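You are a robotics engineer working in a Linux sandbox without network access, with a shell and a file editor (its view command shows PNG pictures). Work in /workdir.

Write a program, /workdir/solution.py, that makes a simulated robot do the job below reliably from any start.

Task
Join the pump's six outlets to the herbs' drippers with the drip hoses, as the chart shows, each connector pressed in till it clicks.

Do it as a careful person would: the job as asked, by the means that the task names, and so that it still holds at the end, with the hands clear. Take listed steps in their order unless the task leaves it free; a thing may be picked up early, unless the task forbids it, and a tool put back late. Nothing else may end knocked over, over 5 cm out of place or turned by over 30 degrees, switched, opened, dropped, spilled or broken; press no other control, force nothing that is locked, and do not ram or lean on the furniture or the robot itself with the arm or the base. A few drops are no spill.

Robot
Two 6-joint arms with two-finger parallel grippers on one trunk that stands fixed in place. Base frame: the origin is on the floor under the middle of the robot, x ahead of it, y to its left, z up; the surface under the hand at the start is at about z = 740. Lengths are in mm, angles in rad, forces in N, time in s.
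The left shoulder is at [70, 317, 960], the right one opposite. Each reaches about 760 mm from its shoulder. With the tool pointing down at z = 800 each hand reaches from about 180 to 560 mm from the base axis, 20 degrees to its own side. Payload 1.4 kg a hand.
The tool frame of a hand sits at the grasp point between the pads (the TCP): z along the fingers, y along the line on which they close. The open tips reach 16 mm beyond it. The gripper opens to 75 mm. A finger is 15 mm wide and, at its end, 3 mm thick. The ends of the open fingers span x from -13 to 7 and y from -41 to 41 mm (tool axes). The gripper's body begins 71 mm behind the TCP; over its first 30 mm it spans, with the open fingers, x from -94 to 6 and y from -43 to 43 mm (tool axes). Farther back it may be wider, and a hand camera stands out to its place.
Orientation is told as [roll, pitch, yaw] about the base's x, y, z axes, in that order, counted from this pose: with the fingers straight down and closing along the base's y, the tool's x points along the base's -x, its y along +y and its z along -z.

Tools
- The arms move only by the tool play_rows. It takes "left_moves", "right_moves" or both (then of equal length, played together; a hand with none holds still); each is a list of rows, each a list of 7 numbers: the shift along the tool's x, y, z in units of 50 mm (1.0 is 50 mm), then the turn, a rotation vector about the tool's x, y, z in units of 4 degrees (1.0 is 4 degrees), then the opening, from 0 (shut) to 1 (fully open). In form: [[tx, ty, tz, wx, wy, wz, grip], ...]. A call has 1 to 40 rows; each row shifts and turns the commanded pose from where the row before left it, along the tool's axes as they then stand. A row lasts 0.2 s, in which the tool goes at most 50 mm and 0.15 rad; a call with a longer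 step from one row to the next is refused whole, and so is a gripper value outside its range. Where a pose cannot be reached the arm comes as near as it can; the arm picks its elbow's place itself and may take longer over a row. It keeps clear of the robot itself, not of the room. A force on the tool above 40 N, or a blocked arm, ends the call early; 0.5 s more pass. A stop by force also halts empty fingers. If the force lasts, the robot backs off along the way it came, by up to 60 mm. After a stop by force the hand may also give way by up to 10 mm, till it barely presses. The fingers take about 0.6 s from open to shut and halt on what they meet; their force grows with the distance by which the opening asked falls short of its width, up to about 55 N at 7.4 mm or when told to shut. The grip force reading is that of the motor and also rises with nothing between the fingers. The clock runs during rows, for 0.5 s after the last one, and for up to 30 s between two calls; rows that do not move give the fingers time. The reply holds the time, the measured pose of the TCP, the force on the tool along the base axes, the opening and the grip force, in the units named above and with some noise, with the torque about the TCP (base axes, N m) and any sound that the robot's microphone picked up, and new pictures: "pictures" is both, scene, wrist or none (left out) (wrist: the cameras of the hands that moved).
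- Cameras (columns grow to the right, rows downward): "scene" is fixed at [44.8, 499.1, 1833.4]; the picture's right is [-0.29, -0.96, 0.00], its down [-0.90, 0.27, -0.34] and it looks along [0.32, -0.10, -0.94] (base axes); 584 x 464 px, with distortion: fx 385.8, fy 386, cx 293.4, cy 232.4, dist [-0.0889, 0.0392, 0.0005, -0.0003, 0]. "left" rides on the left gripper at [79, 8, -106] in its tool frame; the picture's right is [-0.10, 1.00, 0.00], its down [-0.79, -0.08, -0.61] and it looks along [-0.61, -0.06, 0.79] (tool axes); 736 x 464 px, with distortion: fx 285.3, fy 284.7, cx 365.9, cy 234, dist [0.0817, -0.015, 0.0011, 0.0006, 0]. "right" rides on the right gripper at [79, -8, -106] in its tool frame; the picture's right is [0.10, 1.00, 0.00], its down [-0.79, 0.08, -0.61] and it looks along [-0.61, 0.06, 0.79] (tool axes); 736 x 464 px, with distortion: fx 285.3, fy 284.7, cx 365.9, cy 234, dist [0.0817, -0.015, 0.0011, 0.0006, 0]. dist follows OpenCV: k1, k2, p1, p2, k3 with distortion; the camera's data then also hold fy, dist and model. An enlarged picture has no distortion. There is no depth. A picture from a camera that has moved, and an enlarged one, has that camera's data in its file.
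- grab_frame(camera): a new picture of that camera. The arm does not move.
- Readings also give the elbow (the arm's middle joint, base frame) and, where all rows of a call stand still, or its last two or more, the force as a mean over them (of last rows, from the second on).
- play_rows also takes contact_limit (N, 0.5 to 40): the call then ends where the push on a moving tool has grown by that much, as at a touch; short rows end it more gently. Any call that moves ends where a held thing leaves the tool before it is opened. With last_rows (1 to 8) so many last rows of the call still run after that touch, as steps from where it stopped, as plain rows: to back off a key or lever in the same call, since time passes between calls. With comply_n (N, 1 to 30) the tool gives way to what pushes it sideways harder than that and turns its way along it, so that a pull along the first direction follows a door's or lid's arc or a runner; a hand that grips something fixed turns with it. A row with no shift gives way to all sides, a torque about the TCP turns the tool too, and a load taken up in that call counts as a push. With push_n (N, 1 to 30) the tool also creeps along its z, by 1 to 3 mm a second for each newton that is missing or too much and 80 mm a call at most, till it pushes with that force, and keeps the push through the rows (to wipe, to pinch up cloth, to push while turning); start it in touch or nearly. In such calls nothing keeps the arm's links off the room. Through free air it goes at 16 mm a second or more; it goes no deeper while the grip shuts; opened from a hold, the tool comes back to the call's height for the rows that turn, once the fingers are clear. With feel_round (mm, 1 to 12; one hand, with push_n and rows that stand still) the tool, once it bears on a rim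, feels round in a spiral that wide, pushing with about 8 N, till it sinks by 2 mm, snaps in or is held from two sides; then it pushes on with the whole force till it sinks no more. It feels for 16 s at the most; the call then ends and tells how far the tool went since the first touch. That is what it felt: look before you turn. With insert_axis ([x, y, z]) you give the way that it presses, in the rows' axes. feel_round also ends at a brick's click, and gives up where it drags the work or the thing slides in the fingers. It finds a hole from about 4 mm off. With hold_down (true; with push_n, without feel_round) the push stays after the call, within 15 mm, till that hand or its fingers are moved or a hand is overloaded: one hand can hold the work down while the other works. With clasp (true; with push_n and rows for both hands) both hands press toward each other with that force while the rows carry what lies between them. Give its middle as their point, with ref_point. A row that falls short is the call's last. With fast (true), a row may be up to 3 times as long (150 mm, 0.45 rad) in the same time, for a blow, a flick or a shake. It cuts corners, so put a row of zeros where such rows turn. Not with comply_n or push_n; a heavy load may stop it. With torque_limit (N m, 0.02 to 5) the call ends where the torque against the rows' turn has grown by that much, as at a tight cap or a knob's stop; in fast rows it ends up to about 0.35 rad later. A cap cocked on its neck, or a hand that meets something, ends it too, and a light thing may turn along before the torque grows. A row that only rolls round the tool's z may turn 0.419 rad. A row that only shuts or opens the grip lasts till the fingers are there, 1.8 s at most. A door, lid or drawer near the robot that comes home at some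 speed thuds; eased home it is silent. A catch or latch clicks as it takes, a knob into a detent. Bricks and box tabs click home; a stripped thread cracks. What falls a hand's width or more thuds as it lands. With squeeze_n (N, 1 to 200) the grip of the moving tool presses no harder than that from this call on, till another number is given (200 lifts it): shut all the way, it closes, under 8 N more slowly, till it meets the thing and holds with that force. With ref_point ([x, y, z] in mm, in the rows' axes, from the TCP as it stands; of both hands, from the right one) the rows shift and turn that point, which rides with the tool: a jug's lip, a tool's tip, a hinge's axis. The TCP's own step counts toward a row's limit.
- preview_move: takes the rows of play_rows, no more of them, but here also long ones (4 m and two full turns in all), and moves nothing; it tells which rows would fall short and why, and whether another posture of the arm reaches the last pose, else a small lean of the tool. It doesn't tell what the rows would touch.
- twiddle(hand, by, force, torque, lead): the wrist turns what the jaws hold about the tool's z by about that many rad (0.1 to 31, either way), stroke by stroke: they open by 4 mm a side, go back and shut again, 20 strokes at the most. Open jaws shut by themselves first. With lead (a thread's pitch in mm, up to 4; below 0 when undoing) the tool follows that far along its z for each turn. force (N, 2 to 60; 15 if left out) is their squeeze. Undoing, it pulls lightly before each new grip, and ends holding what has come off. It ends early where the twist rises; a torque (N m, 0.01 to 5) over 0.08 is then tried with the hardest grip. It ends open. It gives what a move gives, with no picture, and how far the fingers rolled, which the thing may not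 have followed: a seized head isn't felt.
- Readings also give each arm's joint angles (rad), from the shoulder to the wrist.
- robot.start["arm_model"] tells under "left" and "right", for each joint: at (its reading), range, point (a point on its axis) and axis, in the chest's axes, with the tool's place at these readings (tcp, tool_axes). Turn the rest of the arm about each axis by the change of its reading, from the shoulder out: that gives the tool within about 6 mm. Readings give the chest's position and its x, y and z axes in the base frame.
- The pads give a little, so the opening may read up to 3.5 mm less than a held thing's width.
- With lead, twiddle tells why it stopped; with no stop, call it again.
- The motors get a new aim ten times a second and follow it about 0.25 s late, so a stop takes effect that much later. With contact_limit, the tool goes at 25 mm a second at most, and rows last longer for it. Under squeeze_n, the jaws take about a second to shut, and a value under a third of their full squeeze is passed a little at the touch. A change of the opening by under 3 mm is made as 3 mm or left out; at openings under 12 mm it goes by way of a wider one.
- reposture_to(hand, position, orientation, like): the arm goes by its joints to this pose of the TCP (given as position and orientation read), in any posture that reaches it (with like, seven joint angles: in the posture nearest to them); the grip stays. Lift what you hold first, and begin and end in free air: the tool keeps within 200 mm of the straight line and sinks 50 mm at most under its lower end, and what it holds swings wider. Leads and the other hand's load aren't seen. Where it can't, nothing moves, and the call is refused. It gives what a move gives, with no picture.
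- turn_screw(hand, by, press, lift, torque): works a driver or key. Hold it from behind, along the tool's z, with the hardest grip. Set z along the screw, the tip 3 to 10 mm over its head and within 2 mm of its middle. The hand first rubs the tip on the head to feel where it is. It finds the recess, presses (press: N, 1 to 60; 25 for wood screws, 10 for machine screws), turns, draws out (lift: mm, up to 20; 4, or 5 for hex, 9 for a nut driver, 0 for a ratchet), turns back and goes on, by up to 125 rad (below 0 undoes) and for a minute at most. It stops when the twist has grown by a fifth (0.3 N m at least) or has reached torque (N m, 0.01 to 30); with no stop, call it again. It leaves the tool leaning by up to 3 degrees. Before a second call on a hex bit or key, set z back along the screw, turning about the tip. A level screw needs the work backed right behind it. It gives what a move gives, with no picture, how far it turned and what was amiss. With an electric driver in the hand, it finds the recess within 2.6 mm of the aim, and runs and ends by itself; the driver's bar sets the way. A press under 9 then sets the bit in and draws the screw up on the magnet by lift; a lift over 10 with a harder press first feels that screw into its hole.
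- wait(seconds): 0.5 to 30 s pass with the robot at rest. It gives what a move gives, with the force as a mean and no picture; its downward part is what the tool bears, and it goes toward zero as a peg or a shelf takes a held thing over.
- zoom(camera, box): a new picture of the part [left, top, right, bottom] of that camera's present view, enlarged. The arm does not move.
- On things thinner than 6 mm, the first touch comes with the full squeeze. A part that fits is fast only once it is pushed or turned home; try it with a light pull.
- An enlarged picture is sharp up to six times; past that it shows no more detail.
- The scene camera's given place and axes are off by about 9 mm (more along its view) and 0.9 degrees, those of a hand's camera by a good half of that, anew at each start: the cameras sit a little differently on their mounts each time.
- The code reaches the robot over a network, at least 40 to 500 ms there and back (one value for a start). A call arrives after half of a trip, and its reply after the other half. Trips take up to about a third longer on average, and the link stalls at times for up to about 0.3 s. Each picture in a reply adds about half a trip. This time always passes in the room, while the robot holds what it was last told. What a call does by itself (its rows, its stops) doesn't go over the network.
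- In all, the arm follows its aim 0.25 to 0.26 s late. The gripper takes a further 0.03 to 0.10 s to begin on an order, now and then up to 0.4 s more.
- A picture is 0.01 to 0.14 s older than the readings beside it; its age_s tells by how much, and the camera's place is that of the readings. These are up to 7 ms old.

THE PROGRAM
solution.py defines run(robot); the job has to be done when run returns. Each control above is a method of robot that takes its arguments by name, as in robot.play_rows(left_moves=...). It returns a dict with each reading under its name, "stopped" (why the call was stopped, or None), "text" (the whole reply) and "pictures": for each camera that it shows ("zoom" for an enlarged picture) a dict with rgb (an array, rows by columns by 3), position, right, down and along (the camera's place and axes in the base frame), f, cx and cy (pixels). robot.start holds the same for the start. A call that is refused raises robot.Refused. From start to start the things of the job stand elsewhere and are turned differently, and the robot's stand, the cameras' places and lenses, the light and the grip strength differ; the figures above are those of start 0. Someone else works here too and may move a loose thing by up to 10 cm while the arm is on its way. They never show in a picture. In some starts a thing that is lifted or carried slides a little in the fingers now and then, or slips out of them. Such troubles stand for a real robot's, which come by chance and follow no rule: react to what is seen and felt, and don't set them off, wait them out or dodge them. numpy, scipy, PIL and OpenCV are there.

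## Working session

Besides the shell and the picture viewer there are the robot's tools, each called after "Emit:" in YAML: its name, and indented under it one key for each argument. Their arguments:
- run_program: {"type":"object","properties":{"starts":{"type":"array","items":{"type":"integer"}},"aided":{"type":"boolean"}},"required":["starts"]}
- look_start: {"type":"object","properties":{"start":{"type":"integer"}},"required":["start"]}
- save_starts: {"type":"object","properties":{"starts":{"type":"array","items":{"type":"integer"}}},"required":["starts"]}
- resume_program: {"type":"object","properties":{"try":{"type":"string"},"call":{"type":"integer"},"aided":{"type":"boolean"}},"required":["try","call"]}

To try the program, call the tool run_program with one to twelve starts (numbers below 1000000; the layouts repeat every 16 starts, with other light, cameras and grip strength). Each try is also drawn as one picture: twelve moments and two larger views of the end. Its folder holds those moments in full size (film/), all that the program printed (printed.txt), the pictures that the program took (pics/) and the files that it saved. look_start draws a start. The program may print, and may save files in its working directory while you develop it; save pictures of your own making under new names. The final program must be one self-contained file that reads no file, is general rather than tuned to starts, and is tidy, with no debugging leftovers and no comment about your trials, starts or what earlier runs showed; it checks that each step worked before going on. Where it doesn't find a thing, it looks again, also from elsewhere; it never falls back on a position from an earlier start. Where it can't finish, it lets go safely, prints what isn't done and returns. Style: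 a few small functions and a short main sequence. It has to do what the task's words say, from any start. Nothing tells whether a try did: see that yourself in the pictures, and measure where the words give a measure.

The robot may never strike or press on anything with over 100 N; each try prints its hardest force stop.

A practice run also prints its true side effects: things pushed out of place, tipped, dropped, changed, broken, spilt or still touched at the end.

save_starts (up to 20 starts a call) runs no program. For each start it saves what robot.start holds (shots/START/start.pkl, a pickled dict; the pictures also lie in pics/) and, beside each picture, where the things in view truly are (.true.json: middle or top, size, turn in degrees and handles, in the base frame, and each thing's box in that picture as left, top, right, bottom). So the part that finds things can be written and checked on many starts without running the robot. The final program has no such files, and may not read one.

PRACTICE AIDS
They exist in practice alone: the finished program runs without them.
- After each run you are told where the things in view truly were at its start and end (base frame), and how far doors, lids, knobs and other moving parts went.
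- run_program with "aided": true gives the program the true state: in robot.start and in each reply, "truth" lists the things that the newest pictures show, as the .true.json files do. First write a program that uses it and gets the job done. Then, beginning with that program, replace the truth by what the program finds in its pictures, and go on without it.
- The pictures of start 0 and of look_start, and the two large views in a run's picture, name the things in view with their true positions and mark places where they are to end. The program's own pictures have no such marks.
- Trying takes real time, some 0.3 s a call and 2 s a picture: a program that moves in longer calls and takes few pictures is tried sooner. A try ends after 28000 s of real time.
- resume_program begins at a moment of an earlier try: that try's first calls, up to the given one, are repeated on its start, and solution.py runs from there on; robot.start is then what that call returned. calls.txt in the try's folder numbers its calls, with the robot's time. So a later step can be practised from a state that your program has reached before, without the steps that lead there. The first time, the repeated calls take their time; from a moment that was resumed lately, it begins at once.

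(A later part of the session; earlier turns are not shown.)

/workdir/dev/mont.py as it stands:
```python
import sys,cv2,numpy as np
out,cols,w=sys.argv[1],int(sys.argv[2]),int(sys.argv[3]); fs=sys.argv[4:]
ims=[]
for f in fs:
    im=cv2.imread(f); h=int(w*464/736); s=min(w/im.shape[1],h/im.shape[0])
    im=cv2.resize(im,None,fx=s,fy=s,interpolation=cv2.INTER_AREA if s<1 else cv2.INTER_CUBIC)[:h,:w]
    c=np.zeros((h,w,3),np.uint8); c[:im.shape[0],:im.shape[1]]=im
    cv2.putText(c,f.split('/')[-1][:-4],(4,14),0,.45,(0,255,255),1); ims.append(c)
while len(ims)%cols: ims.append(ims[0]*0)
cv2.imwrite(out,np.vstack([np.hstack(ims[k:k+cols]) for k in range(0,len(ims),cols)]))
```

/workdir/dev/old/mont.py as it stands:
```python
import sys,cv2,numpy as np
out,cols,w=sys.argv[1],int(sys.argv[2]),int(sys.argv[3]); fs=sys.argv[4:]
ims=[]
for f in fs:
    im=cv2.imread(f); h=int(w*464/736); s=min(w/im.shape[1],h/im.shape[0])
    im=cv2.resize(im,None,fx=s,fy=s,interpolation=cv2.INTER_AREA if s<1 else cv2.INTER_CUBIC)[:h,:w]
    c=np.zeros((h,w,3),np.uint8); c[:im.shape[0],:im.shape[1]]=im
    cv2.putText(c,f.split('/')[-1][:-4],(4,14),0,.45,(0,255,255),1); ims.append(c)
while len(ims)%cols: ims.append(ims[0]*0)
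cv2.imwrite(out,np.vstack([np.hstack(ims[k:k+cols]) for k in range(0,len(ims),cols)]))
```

```bash
cd /workdir; cat dev/sk.py
```

```text
# ---- Taking hold of connectors

def calibrate(hand, poses):
    """Find the camera's true place on the hand from the fingertips, and its colour cast from the table."""
    hand.g, hand.offset, wood = 60, np.zeros(3), 0
    for k, pose in enumerate(poses):
        hand.line(*pose)
        view = hand.zoom(hand.pm + hand.Rm @ CORNER, 33)
        red, green, blue = cv2.split(blur(view.rgb, 0.8))
        wood = np.maximum(wood, red - 0.6 * blue)
        (a, b), thickness = find_fingertips(view, hand.pm, hand.Rm, wood)
        scale = (hand.width + 3.3) / (b[1] - a[1])
        LOG('fingertips', a, b, scale, scale * thickness)  #D
        if k and abs(a[0] - b[0]) < 1.5 and abs(scale - 1) < 0.25 and np.abs(scale * thickness - 3.6).max() < 1:
            hand.offset = CORNER - scale * ((a + b) / 2 - hand.lens.pos) - hand.lens.pos
            hand.tint = np.clip((np.median((red - green)[(red > 90) & (red < 252) & (green > 0.68 * red)]) + 25) / 55, 0.75, 1.2)
            return
    raise Trouble('the fingertips are not to be seen')


def track(hand, face, axis, reach, rad=0.1):
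    """Look closely at the connector that is expected here and return its pose."""
    for reach in (reach, reach + 18):
        view = hand.zoom(face - 11 * axis, 20 + reach)
        for guess in align(view, face, axis, reach):
            f, a, score = fit_connector(view, guess, axis, near(face, axis, reach / 2, rad))
            LOG('fit', f, a, 'moved', f - face, round(score, 2)); DRAW(view, f, a, getattr(view, 'dbg', None))  #D
            if score > 0.4:
                return f, a
    raise Trouble('a connector is not where it was')


def pin_pose(face, axis, tilt, gap=7):
    """Pose in which the fingers stand on the table beside the pin, gap mm before the body."""
    R, t = ori(heading(-axis), tilt), np.radians(tilt)
    ahead = 12.5 * np.cos(t) + (13 + 12.5 * np.sin(t)) * np.tan(np.radians(39) + t) + gap
    return face + ahead * toward(heading(axis)) - 6.3 * UP - R @ CORNER, R


def waist_pose(face, axis, tilt, sense, back):
    """Pose in which the fingers stand beside a lying connector, so far behind its face."""
    R = ori(heading(sense * axis), tilt)
    return face - back * axis - 5 * UP - R @ [1.5, 0, 14], R


def rear_pose(face, axis, side):
    """Pose in which the fingers hold the body from behind."""
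    y = unit(side - axis * (axis @ side))
    z = rv(-np.radians(SLANT) * y) @ axis
    R = np.c_[np.cross(y, z), y, z]
    return face - 8.5 * axis - R @ [1.5, 0, 16], R


def reach_down(hand, face, axis, grasp):
    """Bring the open fingers down round a lying connector, looking again on the way."""
    for height, reach in ((70, 35), (18, 10)):
        p, R = grasp(face, axis)
        hand.line(p + height * UP, R)
        face, axis = track(hand, face, axis, reach, 0.2)
    return face, axis


def touch_down(hand, p, R, beyond):
    """Lower the fingertips till they meet the table, at most so far beyond this pose; gives the hand's height."""
    hand.settle(p + 8 * UP, R, step=6, within=2.5)
    rest = np.clip(hand.force[2], -2, 1)
    with suppress(Trouble):
        while hand.force[2] < rest + 4.5 and hand.p[2] > p[2] - beyond:
            hand.line(hand.p - 2.6 * UP, step=1.4)
    return hand.pm[2]


def pick_pin(hand, face, axis, tilt):
    """Pick up a lying connector by its pin; the hand comes up empty if the connector does not lie flat."""
    def skim(gap, height=2):
        p, R = pin_pose(face, axis, tilt, gap)
        return np.r_[p[:2], floor + height], R
    hand.g = 26
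    face, axis = reach_down(hand, face, axis, lambda f, a: pin_pose(f, a, tilt))
    if axis[2] < -0.3:
        hand.line(hand.p + 50 * UP)
        return
    hand.g = 20
    floor = touch_down(hand, *pin_pose(face, axis, tilt), 9)
    hand.line(*skim(7), step=2)
    face, axis = track(hand, face, axis, 5)
    for gap in (7, 11):
        hand.settle(*skim(gap), step=2, within=2)
        hand.grip(9)
        if hand.width < 10.5:
            break
        hand.grip(16)
    hand.route(skim(gap - 8), skim(gap - 8, -1), step=1.5)
    hand.clasp(face, axis, 'pin')
    hand.line(hand.p + 40 * UP, step=15)


def pick_waist(hand, opening, face, axis, *grasp):
    """Pick up a lying connector from above."""
    hand.g = 28
    face, axis = reach_down(hand, face, axis, lambda f, a: waist_pose(f, a, *grasp))
    hand.g = opening
    touch_down(hand, *waist_pose(face, axis, *grasp), 0)
    hand.clasp(face, axis, 'waist')
    hand.line(hand.p + 40 * UP, step=15)


def take_rear(hand, face, axis, side):
    """Take the body of a connector from behind, looking again on the way."""
    hand.g = 36
    for back, reach in ((70, 50), (30, 12), (0, 5), (0, 5)):
        p, R = rear_pose(face, axis, side)
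        hand.settle(p - back * R @ [-0.3, 0, 1], R, step=35 if back > 40 else 10, within=1.5 + back)
        face, axis = track(hand, face, axis, reach)
    hand.clasp(face, axis, 'rear')


def hand_over(right, left):
    """The left hand takes the connector that the right one holds out by its pin."""
    face, axis = right.to_base(*right.held)
    take_rear(left, face, axis, right.Rm[:, 1])
    right.grip(22)
    away = right.p + 25 * axis - 15 * right.R[:, 2]
    right.route((away, right.R), (away - 50 * right.R[:, 2], right.R), step=20)


# ---- Plugging a connector in

def upright(hand, up, yaw):
    """Orientation in which the held connector points straight down."""
    axis = hand.held[1]
    R = ori(yaw, -np.degrees(np.arctan2(axis[0], axis[2])))
    return rv(np.cross(R @ axis, -up)) @ R


def pin_tip(hand):
    return hand.held[0] + 11 * hand.held[1]


def pin_place(hand):
    return hand.pm + hand.Rm @ pin_tip(hand)


def look_at_pin(hand, mouth):
    """Enlarged picture of the held connector and the socket below it."""
    face, axis = hand.to_base(*hand.held)
    return hand.zoom((face - 10 * axis + mouth) / 2, 13 + 0.4 * np.linalg.norm(face - 10 * axis - mouth))


def pin_shows(hand, view):
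    """Whether the end of the held connector's pin is in sight, as orange as its body."""
    face, axis = hand.to_base(*hand.held)
    across = unit(np.cross(view.pos - face, axis))
    pin, body = (plane(face + radius * np.cross(axis, across), axis, across, along, (-0.7, 0, 0.7))
                 for radius, along in ((2.2, (7, 7.5, 8)), (7, (-8, -6, -4))))
    a, b = (view.sample(part).mean((0, 1)) + 3 for part in (pin, body))
    return view.sample(pin, view.orange).mean() > 0.65 and np.linalg.norm(a / a.sum() - b / b.sum()) < 0.145


def refit(hand, view, slides=(0,)):
    """Note how the connector sits in the fingers; gives what it hides in the picture."""
    face, axis = hand.to_base(*hand.held)
    fits = [fit_connector(view, face + slide * axis, axis, near(face, axis, 2, 0.02), gripped=True) for slide in slides]
    face, axis, score = max(fits, key=lambda fit: fit[2])
    LOG('held', hand.to_tool(face, axis), score); DRAW(view, face, axis)  #D
    if score > 0.25:
        hand.held = hand.to_tool(face, axis)
    return cv2.dilate(silhouette(view, *hand.to_base(*hand.held)), np.ones((7, 7)))


def hover(hand, mouth, R, yaw):
    """Bring the pin over the socket; gives the mouth's place and how the socket looks."""
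    up = R[:, 2]
    for height, sweep, enough in ((22, 0, 1), (7, 0, 0.72), (7, 15, 0.62), (7, 24, 0.5)):
        turn = upright(hand, up, yaw)
        p = mouth - turn @ pin_tip(hand)
        if sweep:
            hand.route(*((p + 3 * up + min(sweep, a / 15) * R @ toward(yaw + 90 + a), turn) for a in range(0, 631, 30)), step=8)
        hand.line(p + height * up, turn, step=height)
        view = look_at_pin(hand, mouth)
        hidden = refit(hand, view, (0, -4, 4, 8))
        found, score = find_socket(view, mouth, R, 6, hidden)
        LOG('socket', mouth, found - mouth, score); RING(view, found, up)  #D
        if score > min(enough, 0.68):
            mouth = found
        if score > enough:
            return mouth, top_patch(view, mouth, R, 50, 0.2, hidden)
    raise Trouble('a socket is not to be seen')


def centre(hand, mouth, up):
    """Let the pin down to just over the mouth, steering it by the readings."""
    for _ in range(9):
        off = pin_place(hand) - mouth
        miss, low = off - up * (up @ off), up @ off < 2
        if low and np.linalg.norm(miss) < 0.6:
            break
        hand.line(hand.p - (0.35 if low else 0.7) * miss + up * np.clip(1.3 - up @ off, -0.3 if low else -2, 0.6))
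    LOG('poke from', pin_place(hand) - mouth, hand.force)  #D


class Push:
    """A push on the held connector that keeps its pin on a straight line although the joints give."""

    def __init__(self, hand, up):
        self.hand, self.up, self.q = hand, up, hand.ik(hand.p, hand.R)
        self.stroke, self.load, self.touch = 0, 0, pin_place(hand)
        self.give = GIVE * [(self.height(self.q + dq) - self.height(self.q)) / 1e-4 for dq in 1e-4 * np.eye(6)]

    def height(self, q):
        p, R = self.hand.fk(q)
        return self.up @ (p + R @ pin_tip(self.hand))

    def sag(self, load):
        """How far the joints give under this load."""
        return self.height(self.q) - self.height(self.q - load * self.give)

    def go(self, stroke, load):
        """Aim so far below the starting point, bracing the joints for the load that is expected."""
        p, R = self.hand.fk(self.q - load * self.give)
        self.hand.line(p + self.up * (self.sag(load) - stroke), R, step=3)
        if self.load < 1.5:
            self.touch = pin_place(self.hand)
        self.stroke, self.load = stroke, max(0, self.hand.force @ self.up - 1)

    def clicks(self, limit):
        """Push on up to this load; tells whether the click was heard."""
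        for _ in range(16):
            if self.load < (13 if 'snap' in self.hand.heard else limit):
                self.go(self.stroke + (2.5 if self.load < 20 else 1.5), self.load + np.clip(self.load - 3, -self.load, 2))
        LOG('poke to', limit, round(self.stroke, 1), self.hand.force, self.hand.heard)  #D
        return 'snap' in self.hand.heard

    def wiggle(self):
        """Twist the connector to and fro and press it round in a small circle, which frees a pin that jams."""
        hand, lever = self.hand, self.hand.pm - pin_place(self.hand)
        def pose(phase):
            twist = rv(0.14 * np.sin(np.radians(2 * phase)) * self.up)
            return hand.p + twist @ lever - lever + 2 * toward(phase), twist @ hand.R
        hand.route(*map(pose, range(30, 361, 30)), (hand.p, hand.R))
        self.load = max(0, hand.force @ self.up - 1)
        LOG('wiggled', hand.force, hand.heard)  #D

    def relax(self):
        for _ in range(5):
            if self.load > 3:
                self.go(self.stroke - max(2, 0.7 * self.sag(self.load)), 0)
        LOG('poke rest', round(self.stroke, 1), self.hand.force)  #D


def seat(hand, push, mouth):
    """Press a pin home till it clicks; between presses, a new grip lets the connector right itself."""
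    up = push.up
    for limit in (16, 18, 20, 23, 26, 20, 29):
        if not push.clicks(limit):
            push.wiggle()
            push.clicks(limit)
        push.relax()
        if 'snap' in hand.heard:
            break
        face = hand.to_base(*hand.held)[0]
        face += up * max(up @ (mouth - face), -0.5)
        LOG('regrip above mouth', up @ (hand.to_base(*hand.held)[0] - mouth))  #D
        hand.grip(21)
        hand.settle(*rear_pose(face, -up, hand.R[:, 1]), step=2, within=1.5)
        hand.clasp(face, -up, 'rear')
        push = Push(hand, up)


def find_hole(hand, mouth, R, yaw):
    """Set the held connector's pin into the socket; gives the push that is under way."""
    up, hand.heard = R[:, 2], ''
    mouth, looks = hover(hand, mouth, R, yaw)
    for _ in range(8):
        centre(hand, mouth, up)
        push = Push(hand, up)
        if push.clicks(8):
            return push
        view, depth = look_at_pin(hand, mouth), up @ (mouth - pin_place(hand))
        if depth > 3 and not pin_shows(hand, view):
            return push
        hidden = refit(hand, view)
        place, score = summit(correlate(*top_patch(view, pin_place(hand), R, 85, 0.2, hidden), *looks))
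        LOG('poke missed', push.touch - mouth, pin_place(hand) - mouth, 0.2 * place, score); RING(view, pin_place(hand) + 0.2 * R @ place, up)  #D
        if depth > 5.5 and score < 0.8:
            return push
        if score > (0.75 if np.linalg.norm(0.2 * place) > 3 else 0.5):
            aside = 0.85 * ((push.touch - mouth) @ R + 0.2 * place)
            mouth = mouth + R @ [*aside[:2], up @ (pin_place(hand) - mouth) + min(push.load, 10) / 4]
        push.go(-5.5, 0)
    raise Trouble('a pin did not find its hole')


def pull_out(hand, up):
    """Draw the held connector out of its socket; where the planter comes along instead, set it down and let go."""
    pull, hand.heard = Push(hand, up), ''
    for stroke in range(4, 25, 4):
        pull.go(-stroke, min(0, hand.force @ up))
        LOG('pull', stroke, hand.force, hand.pm, hand.heard)  #D
    if 'pop' not in hand.heard and hand.force @ up < -5:
        pull.go(0, 0)
        hand.grip(22)
        raise Trouble('a connector does not come out of its socket')
```

```bash
cd /workdir; grep -n "TROUBLE\|follow\|JOINED\|NOCLICK" runs/054_start403/log.txt | cut -c1-220 | head -50; cat lg.sh; cat dev/cp.py
```

```text
382:[346] JOINED 1 6
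457:[409] TROUBLE a connector slipped from the right hand advance>plug_first_end>lift_both_ends>route>play
511:[457] TROUBLE stopped in row 1 (left hand): the arm was blocked; the commanded pose is now the measured one advance>plug_first_end>plug_in>find_hole>centre>line>route>play
515:[461] follow 8 [-4.25  7.72 -0.32] [0.76 0.13 0.56] [ 4  5  7  8  9 10 11] [7, 2, 7, 5, 4, 3, 1, 1, 1, 1, 2, 2, 2, 2, 2, 0, 1, 0, 0, 1, 2, 3, 1, 2, 2]
524:[467] TROUBLE stopped in row 1 (left hand): the arm was blocked; the commanded pose is now the measured one advance>plug_first_end>plug_in>find_hole>centre>line>route>play
528:[471] follow 8 [ 0.25 -3.43 -0.11] [-0.57  0.07 -0.45] [ 2  3  4  5  7  8  9 10 11] [9, 4, 3, 5, 4, 2, 2, 1, 2, 2, 2, 3, 2, 1, 2, 1, 1, 1, 1, 0, 2, 3, 2, 3, 2]
711:[614] TROUBLE a connector slipped from the left hand advance>plug_second_end>plug_in>find_hole>clicks>go>line>route>play
773:[666] TROUBLE the second end does not lie free advance>take_second_end
797:[688] TROUBLE the second end does not lie free advance>take_second_end
831:[719] TROUBLE the second end does not lie free advance>take_second_end
986:[853] TROUBLE a socket is not to be seen advance>plug_first_end>plug_in>find_hole>hover
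990:[857] follow 8 [ 0.07 -6.29 -0.3 ] [-0.99  0.02 -0.6 ] [ 2  3  4  5  7  8  9 10 11] [9, 2, 3, 5, 4, 2, 3, 2, 3, 2, 1, 2, 2, 2, 2, 1, 0, 1, 1, 0, 2, 2, 3, 3, 3]
1005:[867] TROUBLE a socket is not to be seen advance>plug_first_end>plug_in>find_hole>hover
1009:[871] follow 8 [ 0.17 -6.63 -0.44] [-1.18  0.01 -0.64] [ 2  3  4  5  7  8  9 10 11] [9, 2, 3, 5, 4, 2, 3, 2, 3, 2, 2, 3, 3, 2, 2, 1, 1, 1, 1, 0, 1, 2, 2, 2, 2]
1024:[881] TROUBLE a socket is not to be seen advance>plug_first_end>plug_in>find_hole>hover
1095:[942] TROUBLE a socket is not to be seen advance>plug_first_end>plug_in>find_hole>hover
1099:[946] follow 8 [ 0.13 -6.88 -0.37] [-1.01  0.05 -0.69] [ 2  3  4  5  7  8  9 10 11] [9, 2, 3, 5, 4, 2, 3, 2, 3, 2, 1, 3, 3, 3, 1, 1, 1, 1, 2, 0, 2, 3, 3, 2, 2]
1114:[956] TROUBLE a socket is not to be seen advance>plug_first_end>plug_in>find_hole>hover
1118:[960] follow 8 [ 0.39 -7.   -0.61] [-1.04  0.13 -0.74] [ 2  3  4  5  7  8  9 11] [8, 2, 3, 2, 3, 2, 3, 2, 3, 2, 2, 2, 2, 3, 2, 1, 1, 1, 1, 0, 2, 3, 2, 2, 2]
1133:[970] TROUBLE a socket is not to be seen advance>plug_first_end>plug_in>find_hole>hover
1194:[1022] TROUBLE a socket is not to be seen advance>plug_first_end>plug_in>find_hole>hover
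1198:[1026] follow 8 [ 0.31 -6.89 -0.74] [-1.16  0.14 -0.78] [ 2  3  4  5  7  8  9 10 11] [9, 2, 3, 5, 4, 2, 3, 2, 3, 2, 1, 2, 2, 3, 1, 1, 1, 0, 1, 0, 2, 2, 2, 1, 2]
1213:[1036] TROUBLE a socket is not to be seen advance>plug_first_end>plug_in>find_hole>hover
1217:[1040] follow 8 [-0.05 -7.71 -0.24] [-0.99  0.05 -0.82] [ 2  3  4  5  7  8  9 10] [8, 2, 3, 4, 4, 2, 3, 2, 3, 2, 1, 2, 2, 2, 1, 1, 1, 1, 1, 1, 2, 2, 2, 2, 2]
1232:[1050] TROUBLE a socket is not to be seen advance>plug_first_end>plug_in>find_hole>hover
1301:[1109] TROUBLE a socket is not to be seen advance>plug_first_end>plug_in>find_hole>hover
1305:[1113] follow 8 [ 0.18 -6.06  0.07] [-1.03 -0.02 -0.55] [ 2  3  4  5  7  8  9 10 11] [9, 3, 3, 5, 4, 2, 3, 2, 3, 2, 1, 3, 2, 3, 3, 1, 1, 1, 1, 0, 2, 2, 2, 3, 2]
1320:[1123] TROUBLE a socket is not to be seen advance>plug_first_end>plug_in>find_hole>hover
1324:[1127] follow 8 [ 0.04 -6.18 -0.38] [-0.99  0.02 -0.57] [ 2  3  4  5  7  8  9 10] [8, 2, 3, 4, 4, 2, 3, 2, 3, 2, 1, 2, 2, 2, 1, 1, 1, 1, 2, 0, 2, 2, 2, 3, 2]
1339:[1137] TROUBLE a socket is not to be seen advance>plug_first_end>plug_in>find_hole>hover
1394:[1184] TROUBLE a socket is not to be seen advance>plug_first_end>plug_in>find_hole>hover
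1398:[1188] follow 8 [ 0.45 -6.61 -0.49] [-1.04  0.09 -0.69] [ 2  3  4  5  7  8  9 10 11] [9, 3, 3, 5, 4, 2, 3, 2, 3, 2, 1, 2, 3, 2, 2, 1, 0, 0, 0, 0, 2, 3, 2, 3, 2]
1413:[1198] TROUBLE a socket is not to be seen advance>plug_first_end>plug_in>find_hole>hover
1417:[1202] follow 8 [ 0.17 -6.2  -0.37] [-1.04  0.01 -0.59] [ 2  3  4  5  7  8  9 10] [8, 4, 3, 4, 4, 2, 3, 2, 3, 2, 1, 3, 2, 2, 2, 1, 1, 1, 1, 1, 2, 3, 3, 2, 3]
1432:[1212] TROUBLE a socket is not to be seen advance>plug_first_end>plug_in>find_hole>hover
1490:[1262] TROUBLE a socket is not to be seen advance>plug_first_end>plug_in>find_hole>hover
1494:[1266] follow 8 [ 0.09 -6.35 -0.63] [-1.01  0.05 -0.61] [ 2  3  4  5  7  8  9 10 11] [9, 2, 3, 5, 4, 2, 3, 2, 3, 2, 1, 3, 3, 3, 2, 1, 1, 1, 1, 0, 3, 2, 1, 1, 1]
1509:[1276] TROUBLE a socket is not to be seen advance>plug_first_end>plug_in>find_hole>hover
1513:[1280] follow 8 [-0.14 -6.42 -0.69] [-1.02  0.02 -0.57] [2 3 4 5 7 8 9] [7, 4, 3, 4, 3, 2, 3, 2, 3, 1, 1, 2, 2, 2, 2, 1, 1, 1, 1, 1, 2, 2, 2, 3, 3]
1528:[1290] TROUBLE a socket is not to be seen advance>plug_first_end>plug_in>find_hole>hover
1585:[1339] TROUBLE a socket is not to be seen advance>plug_first_end>plug_in>find_hole>hover
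1589:[1343] follow 8 [-0.08 -6.72 -0.37] [-1.    0.02 -0.74] [ 2  3  4  5  7  8  9 10 11] [9, 2, 3, 5, 4, 2, 3, 2, 3, 2, 1, 3, 2, 3, 1, 1, 1, 1, 1, 0, 2, 1, 1, 3, 2]
1604:[1353] TROUBLE a socket is not to be seen advance>plug_first_end>plug_in>find_hole>hover
1608:[1357] follow 8 [ 0.05 -6.62 -0.61] [-1.04  0.16 -0.66] [ 2  3  4  5  7  8  9 10 11] [9, 2, 3, 5, 4, 2, 3, 2, 3, 2, 2, 2, 3, 2, 1, 1, 1, 1, 2, 0, 2, 2, 2, 2, 1]
1623:[1367] TROUBLE a socket is not to be seen advance>plug_first_end>plug_in>find_hole>hover
1680:[1416] TROUBLE a socket is not to be seen advance>plug_first_end>plug_in>find_hole>hover
1684:[1420] follow 8 [ 0.18 -6.96 -0.95] [-1.08  0.12 -0.75] [ 2  3  4  5  7  8  9 10 11] [9, 3, 3, 5, 4, 2, 2, 2, 2, 1, 1, 3, 2, 2, 1, 1, 0, 1, 1, 0, 2, 3, 4, 2, 2]
1699:[1430] TROUBLE a socket is not to be seen advance>plug_first_end>plug_in>find_hole>hover
1707:[1439] JOINED 1 6
1761:[1484] TROUBLE a socket is not to be seen advance>plug_first_end>plug_in>find_hole>hover
#!/bin/bash
# lg.sh run [from [to]] : log without plain moves
awk -v a=${2:-0} -v b=${3:-99999} '{ if (match($0,/^\[[0-9]+\]/)) n=substr($0,2,RLENGTH-2)+0; if (n>=a && n<=b) print }' /workdir/runs/$1/log.txt | grep -av "^\[[0-9]*\] [LR] t .*w [0-9.]*  *$" | grep -av "^\[[0-9]*\]    truth" | grep -av "^  \|^\[[0-9]*\]    at\|^$" | sed 's/array//g; s/np.float64//g; s/  */ /g; s/ out of reach, approached as far as the arm can//' | cut -c1-${W:-230}
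import sys,glob,os
# cp.py run cols width call... : montage of the pictures taken at (or next after) these calls; dN = drawn
d,cols,w=sys.argv[1:4]; fs=[]
def table(d):
    R=f'/workdir/runs/{d}'
    calls=[int(l.split()[0]) for l in open(R+'/calls.txt') if l.split()[-1] in('zoom','grab_frame')]
    P=sorted([f for f in glob.glob(R+'/pics/*.png') if not f.split('/')[-1].startswith('000')],key=lambda f:int(f.split('/')[-1].split('_')[0]))
    return dict(zip(calls[-len(P):],P))
os.system('rm -f /workdir/tmp/c_*')
for a in sys.argv[4:]:
    if ':' in a: s,a=a.split(':'); d=d.split('start')[0]+'start'+s
    if a[0]=='d': src=f'/workdir/runs/{d}/d{int(a[1:]):04d}.jpg'; n=a
    else: T=table(d); n=min(k for k in T if k>=int(a)); src=T[n]
    f=f'/workdir/tmp/c_{d.split("start")[1]}_{n}{src[-4:]}'; os.system(f'cp {src} {f}'); fs.append(f)
os.system(f'python3 /workdir/dev/mont.py /workdir/tmp/m.jpg {cols} {w} '+' '.join(fs))
```

```bash
cd /workdir; W=200 ./lg.sh 054_start403 835 870 | head -50; python3 dev/cp.py 054_start403 3 600 845 848 851 854 857 860
```

```text
[836] clasp pin (([-3.63, 0.89, 18.66]), ([ 0.84, 0. , -0.55]))
[845] held (([ 2.62, 0.25, 24.69]), ([0.29, 0.01, 0.96])) 0.5264375786716252
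[845] socket [420.45 330.34 814.74] [ 2.72 -5.96 -0.35] 0.33119945668605694
[847] held (([ 2.95, 0.5 , 24.64]), ([0.28, 0.01, 0.96])) 0.5047211278233481
[847] socket [420.45 330.34 814.74] [-5.76 -6.23 -0.28] 0.3108784054920183
[850] held (([ 3.14, 0.41, 24.43]), ([0.27, 0.01, 0.96])) 0.5322695789538265
[850] socket [420.45 330.34 814.74] [ 4.53 -5.85 -0.36] 0.5525513911369109
[853] held (([ 3.31, 0.68, 24.21]), ([0.27, 0.01, 0.96])) 0.5136838411779179
[853] socket [420.45 330.34 814.74] [ 4.73 -5.83 -0.36] 0.4133666741576529
[853] TROUBLE a socket is not to be seen advance>plug_first_end>plug_in>find_hole>hover
[857] follow 8 [ 0.07 -6.29 -0.3 ] [-0.99 0.02 -0.6 ] [ 2 3 4 5 7 8 9 10 11] [9, 2, 3, 5, 4, 2, 3, 2, 3, 2, 1, 2, 2, 2, 2, 1, 0, 1, 1, 0, 2, 2, 3, 3, 3]
[859] held (([ 3.17, 0.44, 24.05]), ([0.28, 0.01, 0.96])) 0.46981698645745723
[859] socket [420.45 330.34 814.74] [ 2.79 -5.95 -0.35] 0.30156230800068323
[861] held (([ 3.42, -0.01, 23.87]), ([0.27, 0.01, 0.96])) 0.501675348607662
[861] socket [420.45 330.34 814.74] [-5.77 -5.73 -0.25] 0.27992319736666754
[864] held (([ 3.59, 0.62, 23.82]), ([0.27, 0. , 0.96])) 0.5266216871629703
[864] socket [420.45 330.34 814.74] [ 5.32 -5.8 -0.37] 0.42431191203830576
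[867] held (([ 3.49, 0.58, 23.7 ]), ([0.27, 0.01, 0.96])) 0.5184231555584158
[867] socket [420.45 330.34 814.74] [ 5.47 -5.79 -0.37] 0.42256169121453085
[867] TROUBLE a socket is not to be seen advance>plug_first_end>plug_in>find_hole>hover
```

View /workdir/tmp/m.jpg

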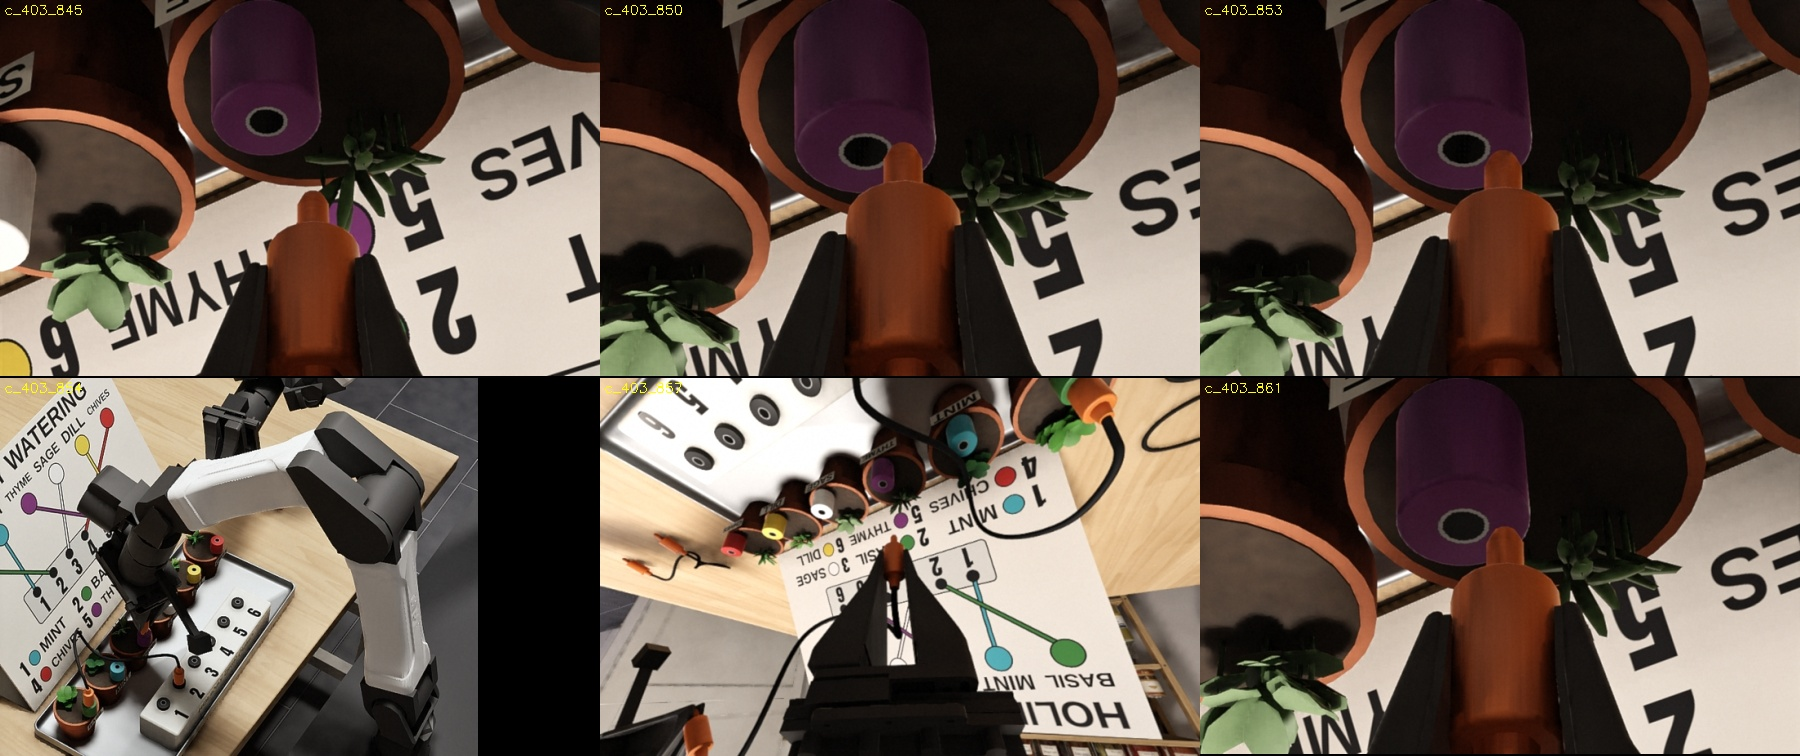

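```bash
cd /workdir; W=200 ./lg.sh 054_start403 445 480 | head -40; awk '/^\[45[0-8]\]/' runs/054_start403/log.txt | cut -c1-200 | head -20; python3 dev/cp.py 054_start403 3 600 452 454 458 461 463 468
```

```text
[446] held (([ 3.21, 0.06, 24.9 ]), ([0.32, 0.02, 0.95])) 0.48595373767694267
[446] socket [424.71 322.62 815.06] [-2.4 4.36 0.2 ] 0.888704041132766
[448] held (([ 3.23, 0.09, 24.71]), ([0.31, 0.01, 0.95])) 0.48056067531509405
[448] socket [422.31 326.98 815.26] [ 0.28 0.05 -0. ] 0.8636237591178562
[457] L t 708.5 1 cmd [430.5 418.4 843.6] err [ -16.8 -102.4 24. ] [-30.3 2.3 -0.8] F [-0.1 -4.5 1.1] w 12.9 stopped in row 1 (left hand): the arm was blocked; the commanded pose is now the measured o
[457] TROUBLE stopped in row 1 (left hand): the arm was blocked; the commanded pose is now the measured one advance>plug_first_end>plug_in>find_hole>centre>line>route>play
[461] follow 8 [-4.25 7.72 -0.32] [0.76 0.13 0.56] [ 4 5 7 8 9 10 11] [7, 2, 7, 5, 4, 3, 1, 1, 1, 1, 2, 2, 2, 2, 2, 0, 1, 0, 0, 1, 2, 3, 1, 2, 2]
[463] held (([ 3.04, -0. , 25.47]), ([0.3 , 0.01, 0.95])) 0.5821667101534203
[463] socket [420.45 330.34 814.74] [0.85 0.2 0. ] 0.9015722226706777
[465] held (([ 2.86, -0.01, 25.58]), ([0.3 , 0.02, 0.95])) 0.48363345414064374
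[465] socket [421.31 330.54 814.75] [ 0.73 -0.21 -0.02] 0.8273185404347129
[467] L t 725.6 1 cmd [397.7 381.3 857. ] err [ 16.1 -82.6 18.9] [-24.8 -5.8 -3.7] F [ 0.5 -5.1 1.3] w 12.9 stopped in row 1 (left hand): the arm was blocked; the commanded pose is now the measured on
[467] TROUBLE stopped in row 1 (left hand): the arm was blocked; the commanded pose is now the measured one advance>plug_first_end>plug_in>find_hole>centre>line>route>play
[471] follow 8 [ 0.25 -3.43 -0.11] [-0.57 0.07 -0.45] [ 2 3 4 5 7 8 9 10 11] [9, 4, 3, 5, 4, 2, 2, 1, 2, 2, 2, 3, 2, 1, 2, 1, 1, 1, 1, 0, 2, 3, 2, 3, 2]
[473] held (([ 2.76, 0.23, 25.52]), ([0.3 , 0.02, 0.95])) 0.4935164795604181
[473] socket [420.45 330.34 814.74] [ 2.44 -4.05 -0.24] 0.8942489623810715
[475] held (([ 3.1 , 0.01, 25.27]), ([0.3 , 0.02, 0.95])) 0.459662144800975
[475] socket [422.89 326.28 814.5 ] [ 1.38 -0.3 -0.03] 0.8530253630146398
[450] L t 702.9 1 cmd [417.  357.9 855.2] err [  0.8 -39.8   6.4] [-12.6  -0.9  -1.6] F [ -1.7 -17.6   4.2] w 12.9  
[451] L t 703.6 1 cmd [417.2 369.8 853.7] err [ -0.5 -48.2   7.8] [-15.1  -0.5  -1.8] F [ -0.7 -19.5   5.1] w 12.9  
[452] L t 704.4 1 cmd [418.4 380.3 852.1] err [ -3.3 -55.7   9.5] [-17.2  -0.1  -1.8] F [ -0.7 -22.4   5.9] w 12.9  
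[453] L t 705.2 1 cmd [420.9 389.5 850.5] err [ -5.2 -62.5  11.1] [-19.    0.4  -1.7] F [ -2.  -24.9   5.7] w 12.9  
[454] L t 705.9 1 cmd [423.1 397.8 848.8] err [ -6.7 -68.6  11.5] [-20.5   0.6  -1.7] F [ -1.  -27.8   7. ] w 12.9  
[455] L t 706.7 1 cmd [425.  405.2 847.1] err [ -9.4 -74.6  12.5] [-21.9   1.   -1.7] F [ -0.7 -28.2   7.2] w 12.9  
[456] L t 707.5 1 cmd [427.6 412.1 845.4] err [-12.1 -79.7  14.2] [-23.3   1.5  -1.4] F [ -2.1 -29.5   7.6] w 12.9  
[457] L t 708.5 1 cmd [430.5 418.4 843.6] err [ -16.8 -102.4   24. ] [-30.3   2.3  -0.8] F [-0.1 -4.5  1.1] w 12.9 stopped in row 1 (left hand): the arm was blocked; the commanded pose is now the meas
[457] TROUBLE stopped in row 1 (left hand): the arm was blocked; the commanded pose is now the measured one advance>plug_first_end>plug_in>find_hole>centre>line>route>play
```

View /workdir/tmp/m.jpg

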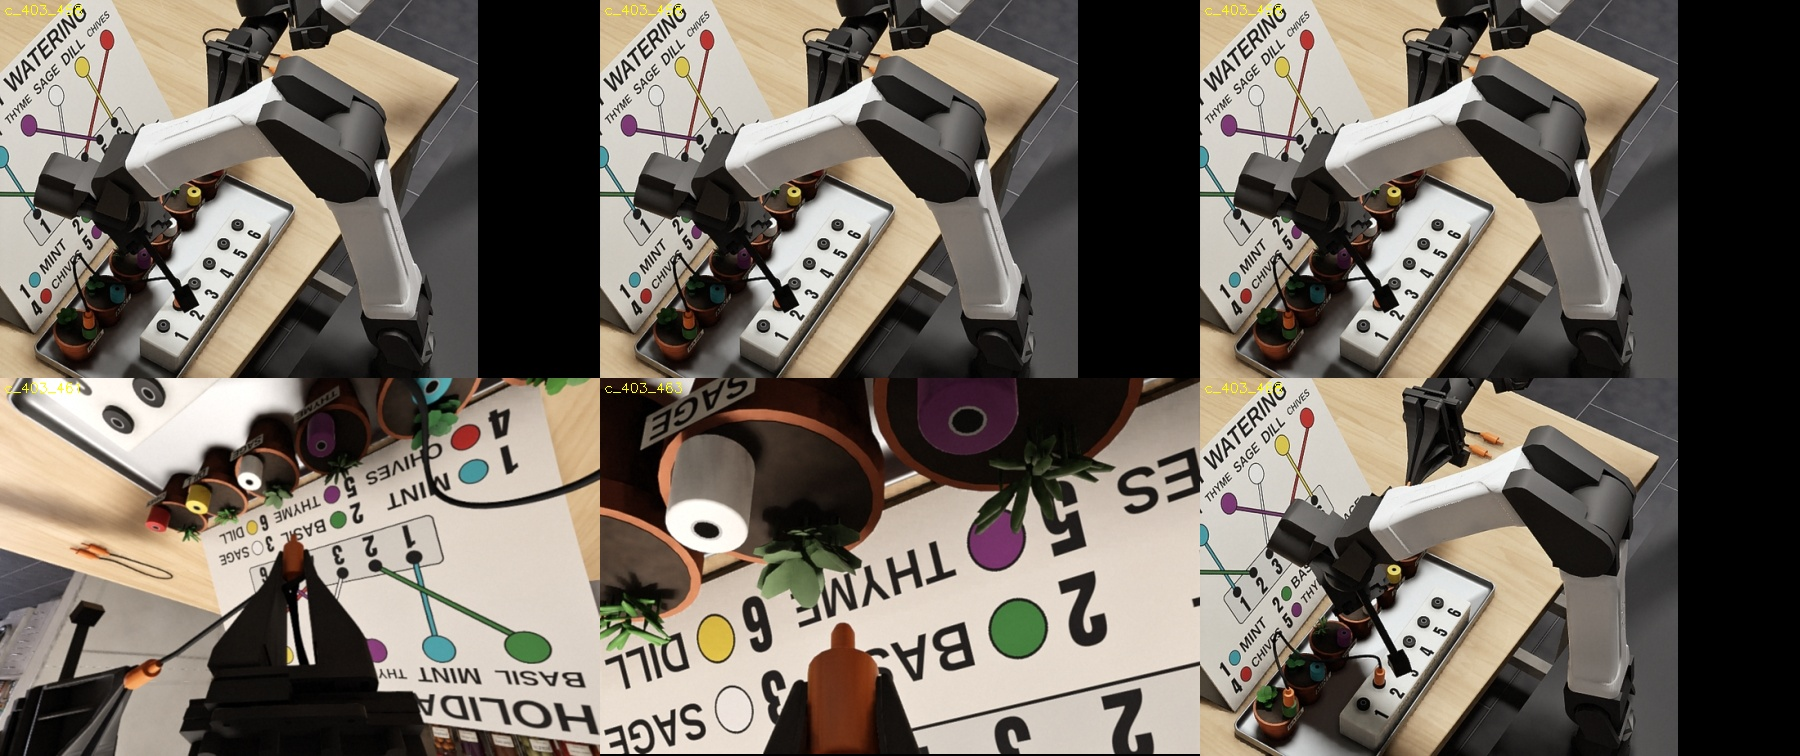

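```bash
cd /workdir; cat dev/tray.py; cat dev/vis.py
```

```text
# ---- Seeing the planter and the chart

def find_pump(view):
    """Rough pose of the planter from the row of six dark outlets."""
    xs, ys = np.arange(140, 520), np.arange(40, 620)
    grey = blur(np.log(view.sample(plane((0, 0, TABLE + 56), *np.eye(3)[:2], xs, ys)).max(2) + 10), 1.5)
    r = np.hypot(*np.mgrid[-15:16, -15:16])
    spot = cv2.erode(grey, np.uint8(np.abs(r - 14) < 0.6)) - cv2.dilate(grey, np.uint8(r < 5))
    spot = cv2.dilate(np.clip(spot, 0, 0.4) + 0.05 * spot, np.ones((3, 3)))
    best = -np.inf, None, None
    for yaw in np.radians(np.arange(-30, 31, 1.5)):
        for size in np.arange(0.88, 1.13, 0.03):
            steps = np.int32(np.round(size * SOCKETS[:6] @ rv(yaw * UP).T))
            score = sum(np.roll(spot, -step[:2], (0, 1)) for step in steps) / 6
            i, j = np.unravel_index(score.argmax(), score.shape)
            if score[i, j] > best[0]:
                best = score[i, j], view.pos + ([xs[i], ys[j], TABLE + 56] - view.pos) / size, rv(yaw * UP)
    return best[1:]


def top_patch(view, P, R, n, step, hidden=None):
    """The plane through P as seen from above, n steps to each side, and which of it shows."""
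    span = np.arange(-n, n + 1) * step
    grid = plane(P, R[:, 0], R[:, 1], span, span)
    hidden = np.zeros(view.rgb.shape[:2]) if hidden is None else hidden
    return np.log(view.sample(grid) + 12), 1 - view.sample(grid, np.float32(hidden), 1)


def correlate(patch, seen, model, disc):
    """Correlation of the model with the patch at each place, over what shows of both."""
    def total(a, b):
        return cv2.matchTemplate(np.float32(seen * a), np.float32(disc * b), cv2.TM_CCORR).astype(float)
    count, joint, own, other = total(1, 1) + 1e-3, 0, 0, 0
    for a, b in zip(cv2.split(patch - patch.mean()), cv2.split(model - model.mean())):
        sa, sb = total(a, 1), total(1, b)
        joint += total(a, b) - sa * sb / count
        own += total(a * a, 1) - sa * sa / count
        other += total(1, b * b) - sb * sb / count
    return joint / np.sqrt(np.maximum((own + 1e-3 * count) * other, 1e-3)) * np.minimum(1, 1.6 * count / disc.sum())


def summit(score):
    """Place of the map's peak, counted from its middle, and its height."""
    def peak(a):
        return np.clip((a[0] - a[2]) / min(2 * (a[0] + a[2] - 2 * a[1]), -1e-9), -1, 1) - len(score) // 2
    i, j = np.add(np.unravel_index(score[1:-1, 1:-1].argmax(), np.subtract(score.shape, 2)), 1)
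    return np.array([i + peak(score[i - 1:i + 2, j]), j + peak(score[i, j - 1:j + 2]), 0]), score[i, j]


def socket_scores(view, P, R, reach, hidden=None):
    """Map of how well a socket's mouth matches at the places round P, and the map's step."""
    pixel = 1 / view.scale(P)
    step = max(0.12, pixel / 3, reach / 100)
    n = int(6.5 / step)
    patch, seen = top_patch(view, P, R, n + int(reach / step) + 1, step, hidden)
    r = np.hypot(*np.mgrid[-n:n + 1, -n:n + 1]) * step
    models = [blur(np.where(r < 2.9, 0, np.where(r < 3.65, 1, surround)), 0.9 * pixel / step) for surround in (0.15, 0.85)]
    return np.max([correlate(patch.mean(2), seen, model, r < 6.5) for model in models], 0), step


def find_socket(view, P, R, reach, hidden=None):
    """Middle of the socket's mouth near P, and how well it matches."""
    score, step = socket_scores(view, P, R, reach, hidden)
    place, score = summit(score)
    return P + step * R @ place, score


def best_shift(view, places, R):
    """The shift of the whole planter at which most of its mouths show."""
    shifts = np.mgrid[-15:16, -15:16, -15:16].reshape(3, -1).T
    votes = 0
    for P in places:
        score, step = socket_scores(view, P, R, 30)
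        score = np.pad(cv2.dilate(np.clip(score - 0.4, 0, 1) ** 2, np.ones((int(2 / step) | 1,) * 2)), 1)
        sight = R.T @ (P - view.pos)
        seeming = (sight + shifts) * sight[2] / (sight[2] + shifts[:, 2:]) - sight
        i, j, _ = np.clip(np.int32(seeming / step + len(score) / 2), 0, len(score) - 1).T
        votes = votes + score[i, j]
    return R @ shifts[votes.argmax()]


def fit_planter(view, p, R):
    """Refine the planter's pose on the mouths in view; also gives the sockets that agree."""
    def places(x):
        return p + x[:3] + SOCKETS @ (rv(x[3:] / 200) @ R).T

    def miss(x):
        return np.cross(places(x) - view.pos, rays)[seen]
    x = np.r_[best_shift(view, places(np.zeros(6)), R), 0, 0, 0]
    for reach in (4, 2):
        marks = [find_socket(view, P, rv(x[3:] / 200) @ R, reach) for P in places(x)]
        seen = np.nonzero([score > 0.55 for _, score in marks])[0]
        rays = np.array([unit(P - view.pos) for P, _ in marks])
        for scale in (1, 0.3):
            x = least_squares(lambda x: np.r_[miss(x).ravel(), x[:3] / 100, x[3:] / 30], x, loss='cauchy', f_scale=scale).x
    view.dbg = marks, seen, np.linalg.norm(miss(x), axis=1)  #D
    return p + x[:3], rv(x[3:] / 200) @ R, seen[np.linalg.norm(miss(x), axis=1) < 1]


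def legend_dots(view, p, R):
    """Colours of the dots beside the numbers 1 to 6 in the chart's legend, and how clearly they show."""
    slope = R @ [np.sin(0.61), 0, np.cos(0.61)]
    chart = view.sample(plane(p + R @ [168, 0, -56], slope, R[:, 1], np.arange(110, -30, -1), np.arange(340, -300, -1)))
    ring = np.float32(np.abs(np.hypot(*np.mgrid[-15:16, -15:16]) - 14) < 1)
    paper, tinge = (cv2.filter2D(image, -1, ring / ring.sum()) for image in (chart.min(2), np.ptp(chart, axis=2)))
    chart = blur(chart, 3)
    dot = np.sqrt(np.maximum((blur(np.ptp(chart, axis=2), 3) - tinge) * paper, 0)) / 255
    best, layout = (-1, None), np.array([(i, j, 0) for i in (-15.5, 15.5) for j in (-128, 0, 128)])
    for turn, size in product(np.radians(np.arange(-9, 10, 1.5)), np.arange(0.88, 1.13, 0.03)):
        steps = np.int32(np.round(size * layout @ rv(turn * UP)))[:, :2]
        score = np.sort([np.roll(dot, -step, (0, 1)) for step in steps], 0)[1:3].mean(0)[40:-40, 160:-160]
        if score.max() > best[0]:
            best = score.max(), chart[tuple((steps + np.unravel_index(score.argmax(), score.shape) + [40, 160]).T)]
            view.dbg = chart, steps + np.unravel_index(score.argmax(), score.shape) + [40, 160]  #D
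    return best


def dripper_colours(view, p, R):
    rim = 6.3 * np.array([toward(a) for a in range(0, 360, 15)])
    return np.median(view.sample(p + (SOCKETS[6:, None] + rim) @ R.T), 1)


def read_chart(view, p, R, drippers):
    """Pairs (outlet, dripper) from the left pot to the right one; none where the chart is not clear."""
    def hue(rgb): return (rgb - rgb.mean(1, keepdims=True)) / (rgb.max(1, keepdims=True) + 10)
    score, dots = legend_dots(view, p, R)
    unlike = np.linalg.norm(hue(drippers)[:, None] - hue(dots), axis=2)
    pots, outlets = linear_sum_assignment(unlike)
    LOG('chart', score, unlike[pots, outlets], outlets)  #D
    return list(zip(outlets, pots + 6)) if score > 0.12 and unlike[pots, outlets].max() < 0.25 else []


def chart_corner(view, P, R, reach):
    """Where near P the chart's right front corner stands on the table; None if it does not show."""
    span = np.arange(-reach - 20, reach + 21)
    rgb = view.sample(plane(P, R[:, 0], R[:, 1], span, span), outside=128) + 1
    tinge, lit = (rgb[..., 0] - rgb[..., 2]) / np.sqrt(rgb[..., 0]), rgb[..., 0] > 0.14 * np.percentile(rgb[..., 0], 75)
    grey = np.float32(lit * np.clip(4 - 5 * tinge / max(np.median(tinge[:reach, :reach]), 1), 0, 1))
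    corner = np.full((41, 41), -1 / 800, np.float32)
    corner[:10], corner[10:20, 20:], corner[20:, 20:] = 0, -1 / 300, 1 / 441
    place, score = summit(cv2.matchTemplate(grey, corner, cv2.TM_CCORR))
    LOG('corner', P, place, score); RING(view, P + R @ place, UP)  #D
    return P + R @ place if score > 0.6 else None


# ---- Pictures

class View:
    """A picture with its camera's place."""

    def __init__(self, pic, shift=0.0, tint=1.0):
        self.tint = tint
        self.rgb = np.ascontiguousarray(pic['rgb'], dtype=np.float32)
        self.pos = np.array(pic['position'], float) + shift
        self.R = Rot.from_matrix(np.array([pic['right'], pic['down'], pic['along']]).T).as_matrix()
        self.f = np.array([pic['f'], pic.get('fy', pic['f'])])
        self.c = np.array([pic['cx'], pic['cy']])
        self.dist = np.array(pic.get('dist', np.zeros(5)), float)

    @cached_property
    def orange(self):
        return orangeness(self.rgb, self.tint)

    def scale(self, P):
        """Pixels per mm at P."""
        return self.f[0] / max((P - self.pos) @ self.R[:, 2], 30)

    def project(self, P):
        """Where these points show in the picture."""
        X = (np.asarray(P, float) - self.pos) @ self.R
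        xy = np.clip(X[..., :2] / np.maximum(X[..., 2:], 1e-3), -50, 50)
        x, y = xy[..., 0], xy[..., 1]
        k1, k2, p1, p2 = self.dist[:4]
        rr = np.minimum(x * x + y * y, 3.0)
        k = 1 + k1 * rr + k2 * rr * rr + 2 * (p1 * y + p2 * x)
        return np.stack([x * k + p2 * rr, y * k + p1 * rr], -1) * self.f + self.c

    def rays(self, uv):
        """The lines of sight through these pixels."""
        xy = ((np.asarray(uv, float) - self.c) / self.f).reshape(-1, 1, 2)
        xy = cv2.undistortPoints(xy, np.eye(3), self.dist).reshape(-1, 2)
        d = np.c_[xy, np.ones(len(xy))] @ self.R.T
        return d / np.linalg.norm(d, axis=1, keepdims=True)

    def on_table(self, rays, height):
        """Where these lines of sight come down to this height over the table."""
        return self.pos + rays * (TABLE + height - self.pos[2]) / rays[..., 2:]

    def sample(self, P, image=None, outside=0.0):
        """What the picture, or an image made from it, shows at a grid of points."""
        image, uv = self.rgb if image is None else image, self.project(P).astype(np.float32)
        return cv2.remap(image, uv[..., 0], uv[..., 1], cv2.INTER_LINEAR, borderValue=(outside,) * 3)


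def blur(image, sigma):
    return cv2.GaussianBlur(np.float32(image), (0, 0), sigma)


def plane(origin, u, v, us, vs):
    """Grid of points: rows go along u, columns along v."""
    return np.asarray(origin, float) + np.multiply.outer(us, u)[:, None] + np.multiply.outer(vs, v)[None]
```

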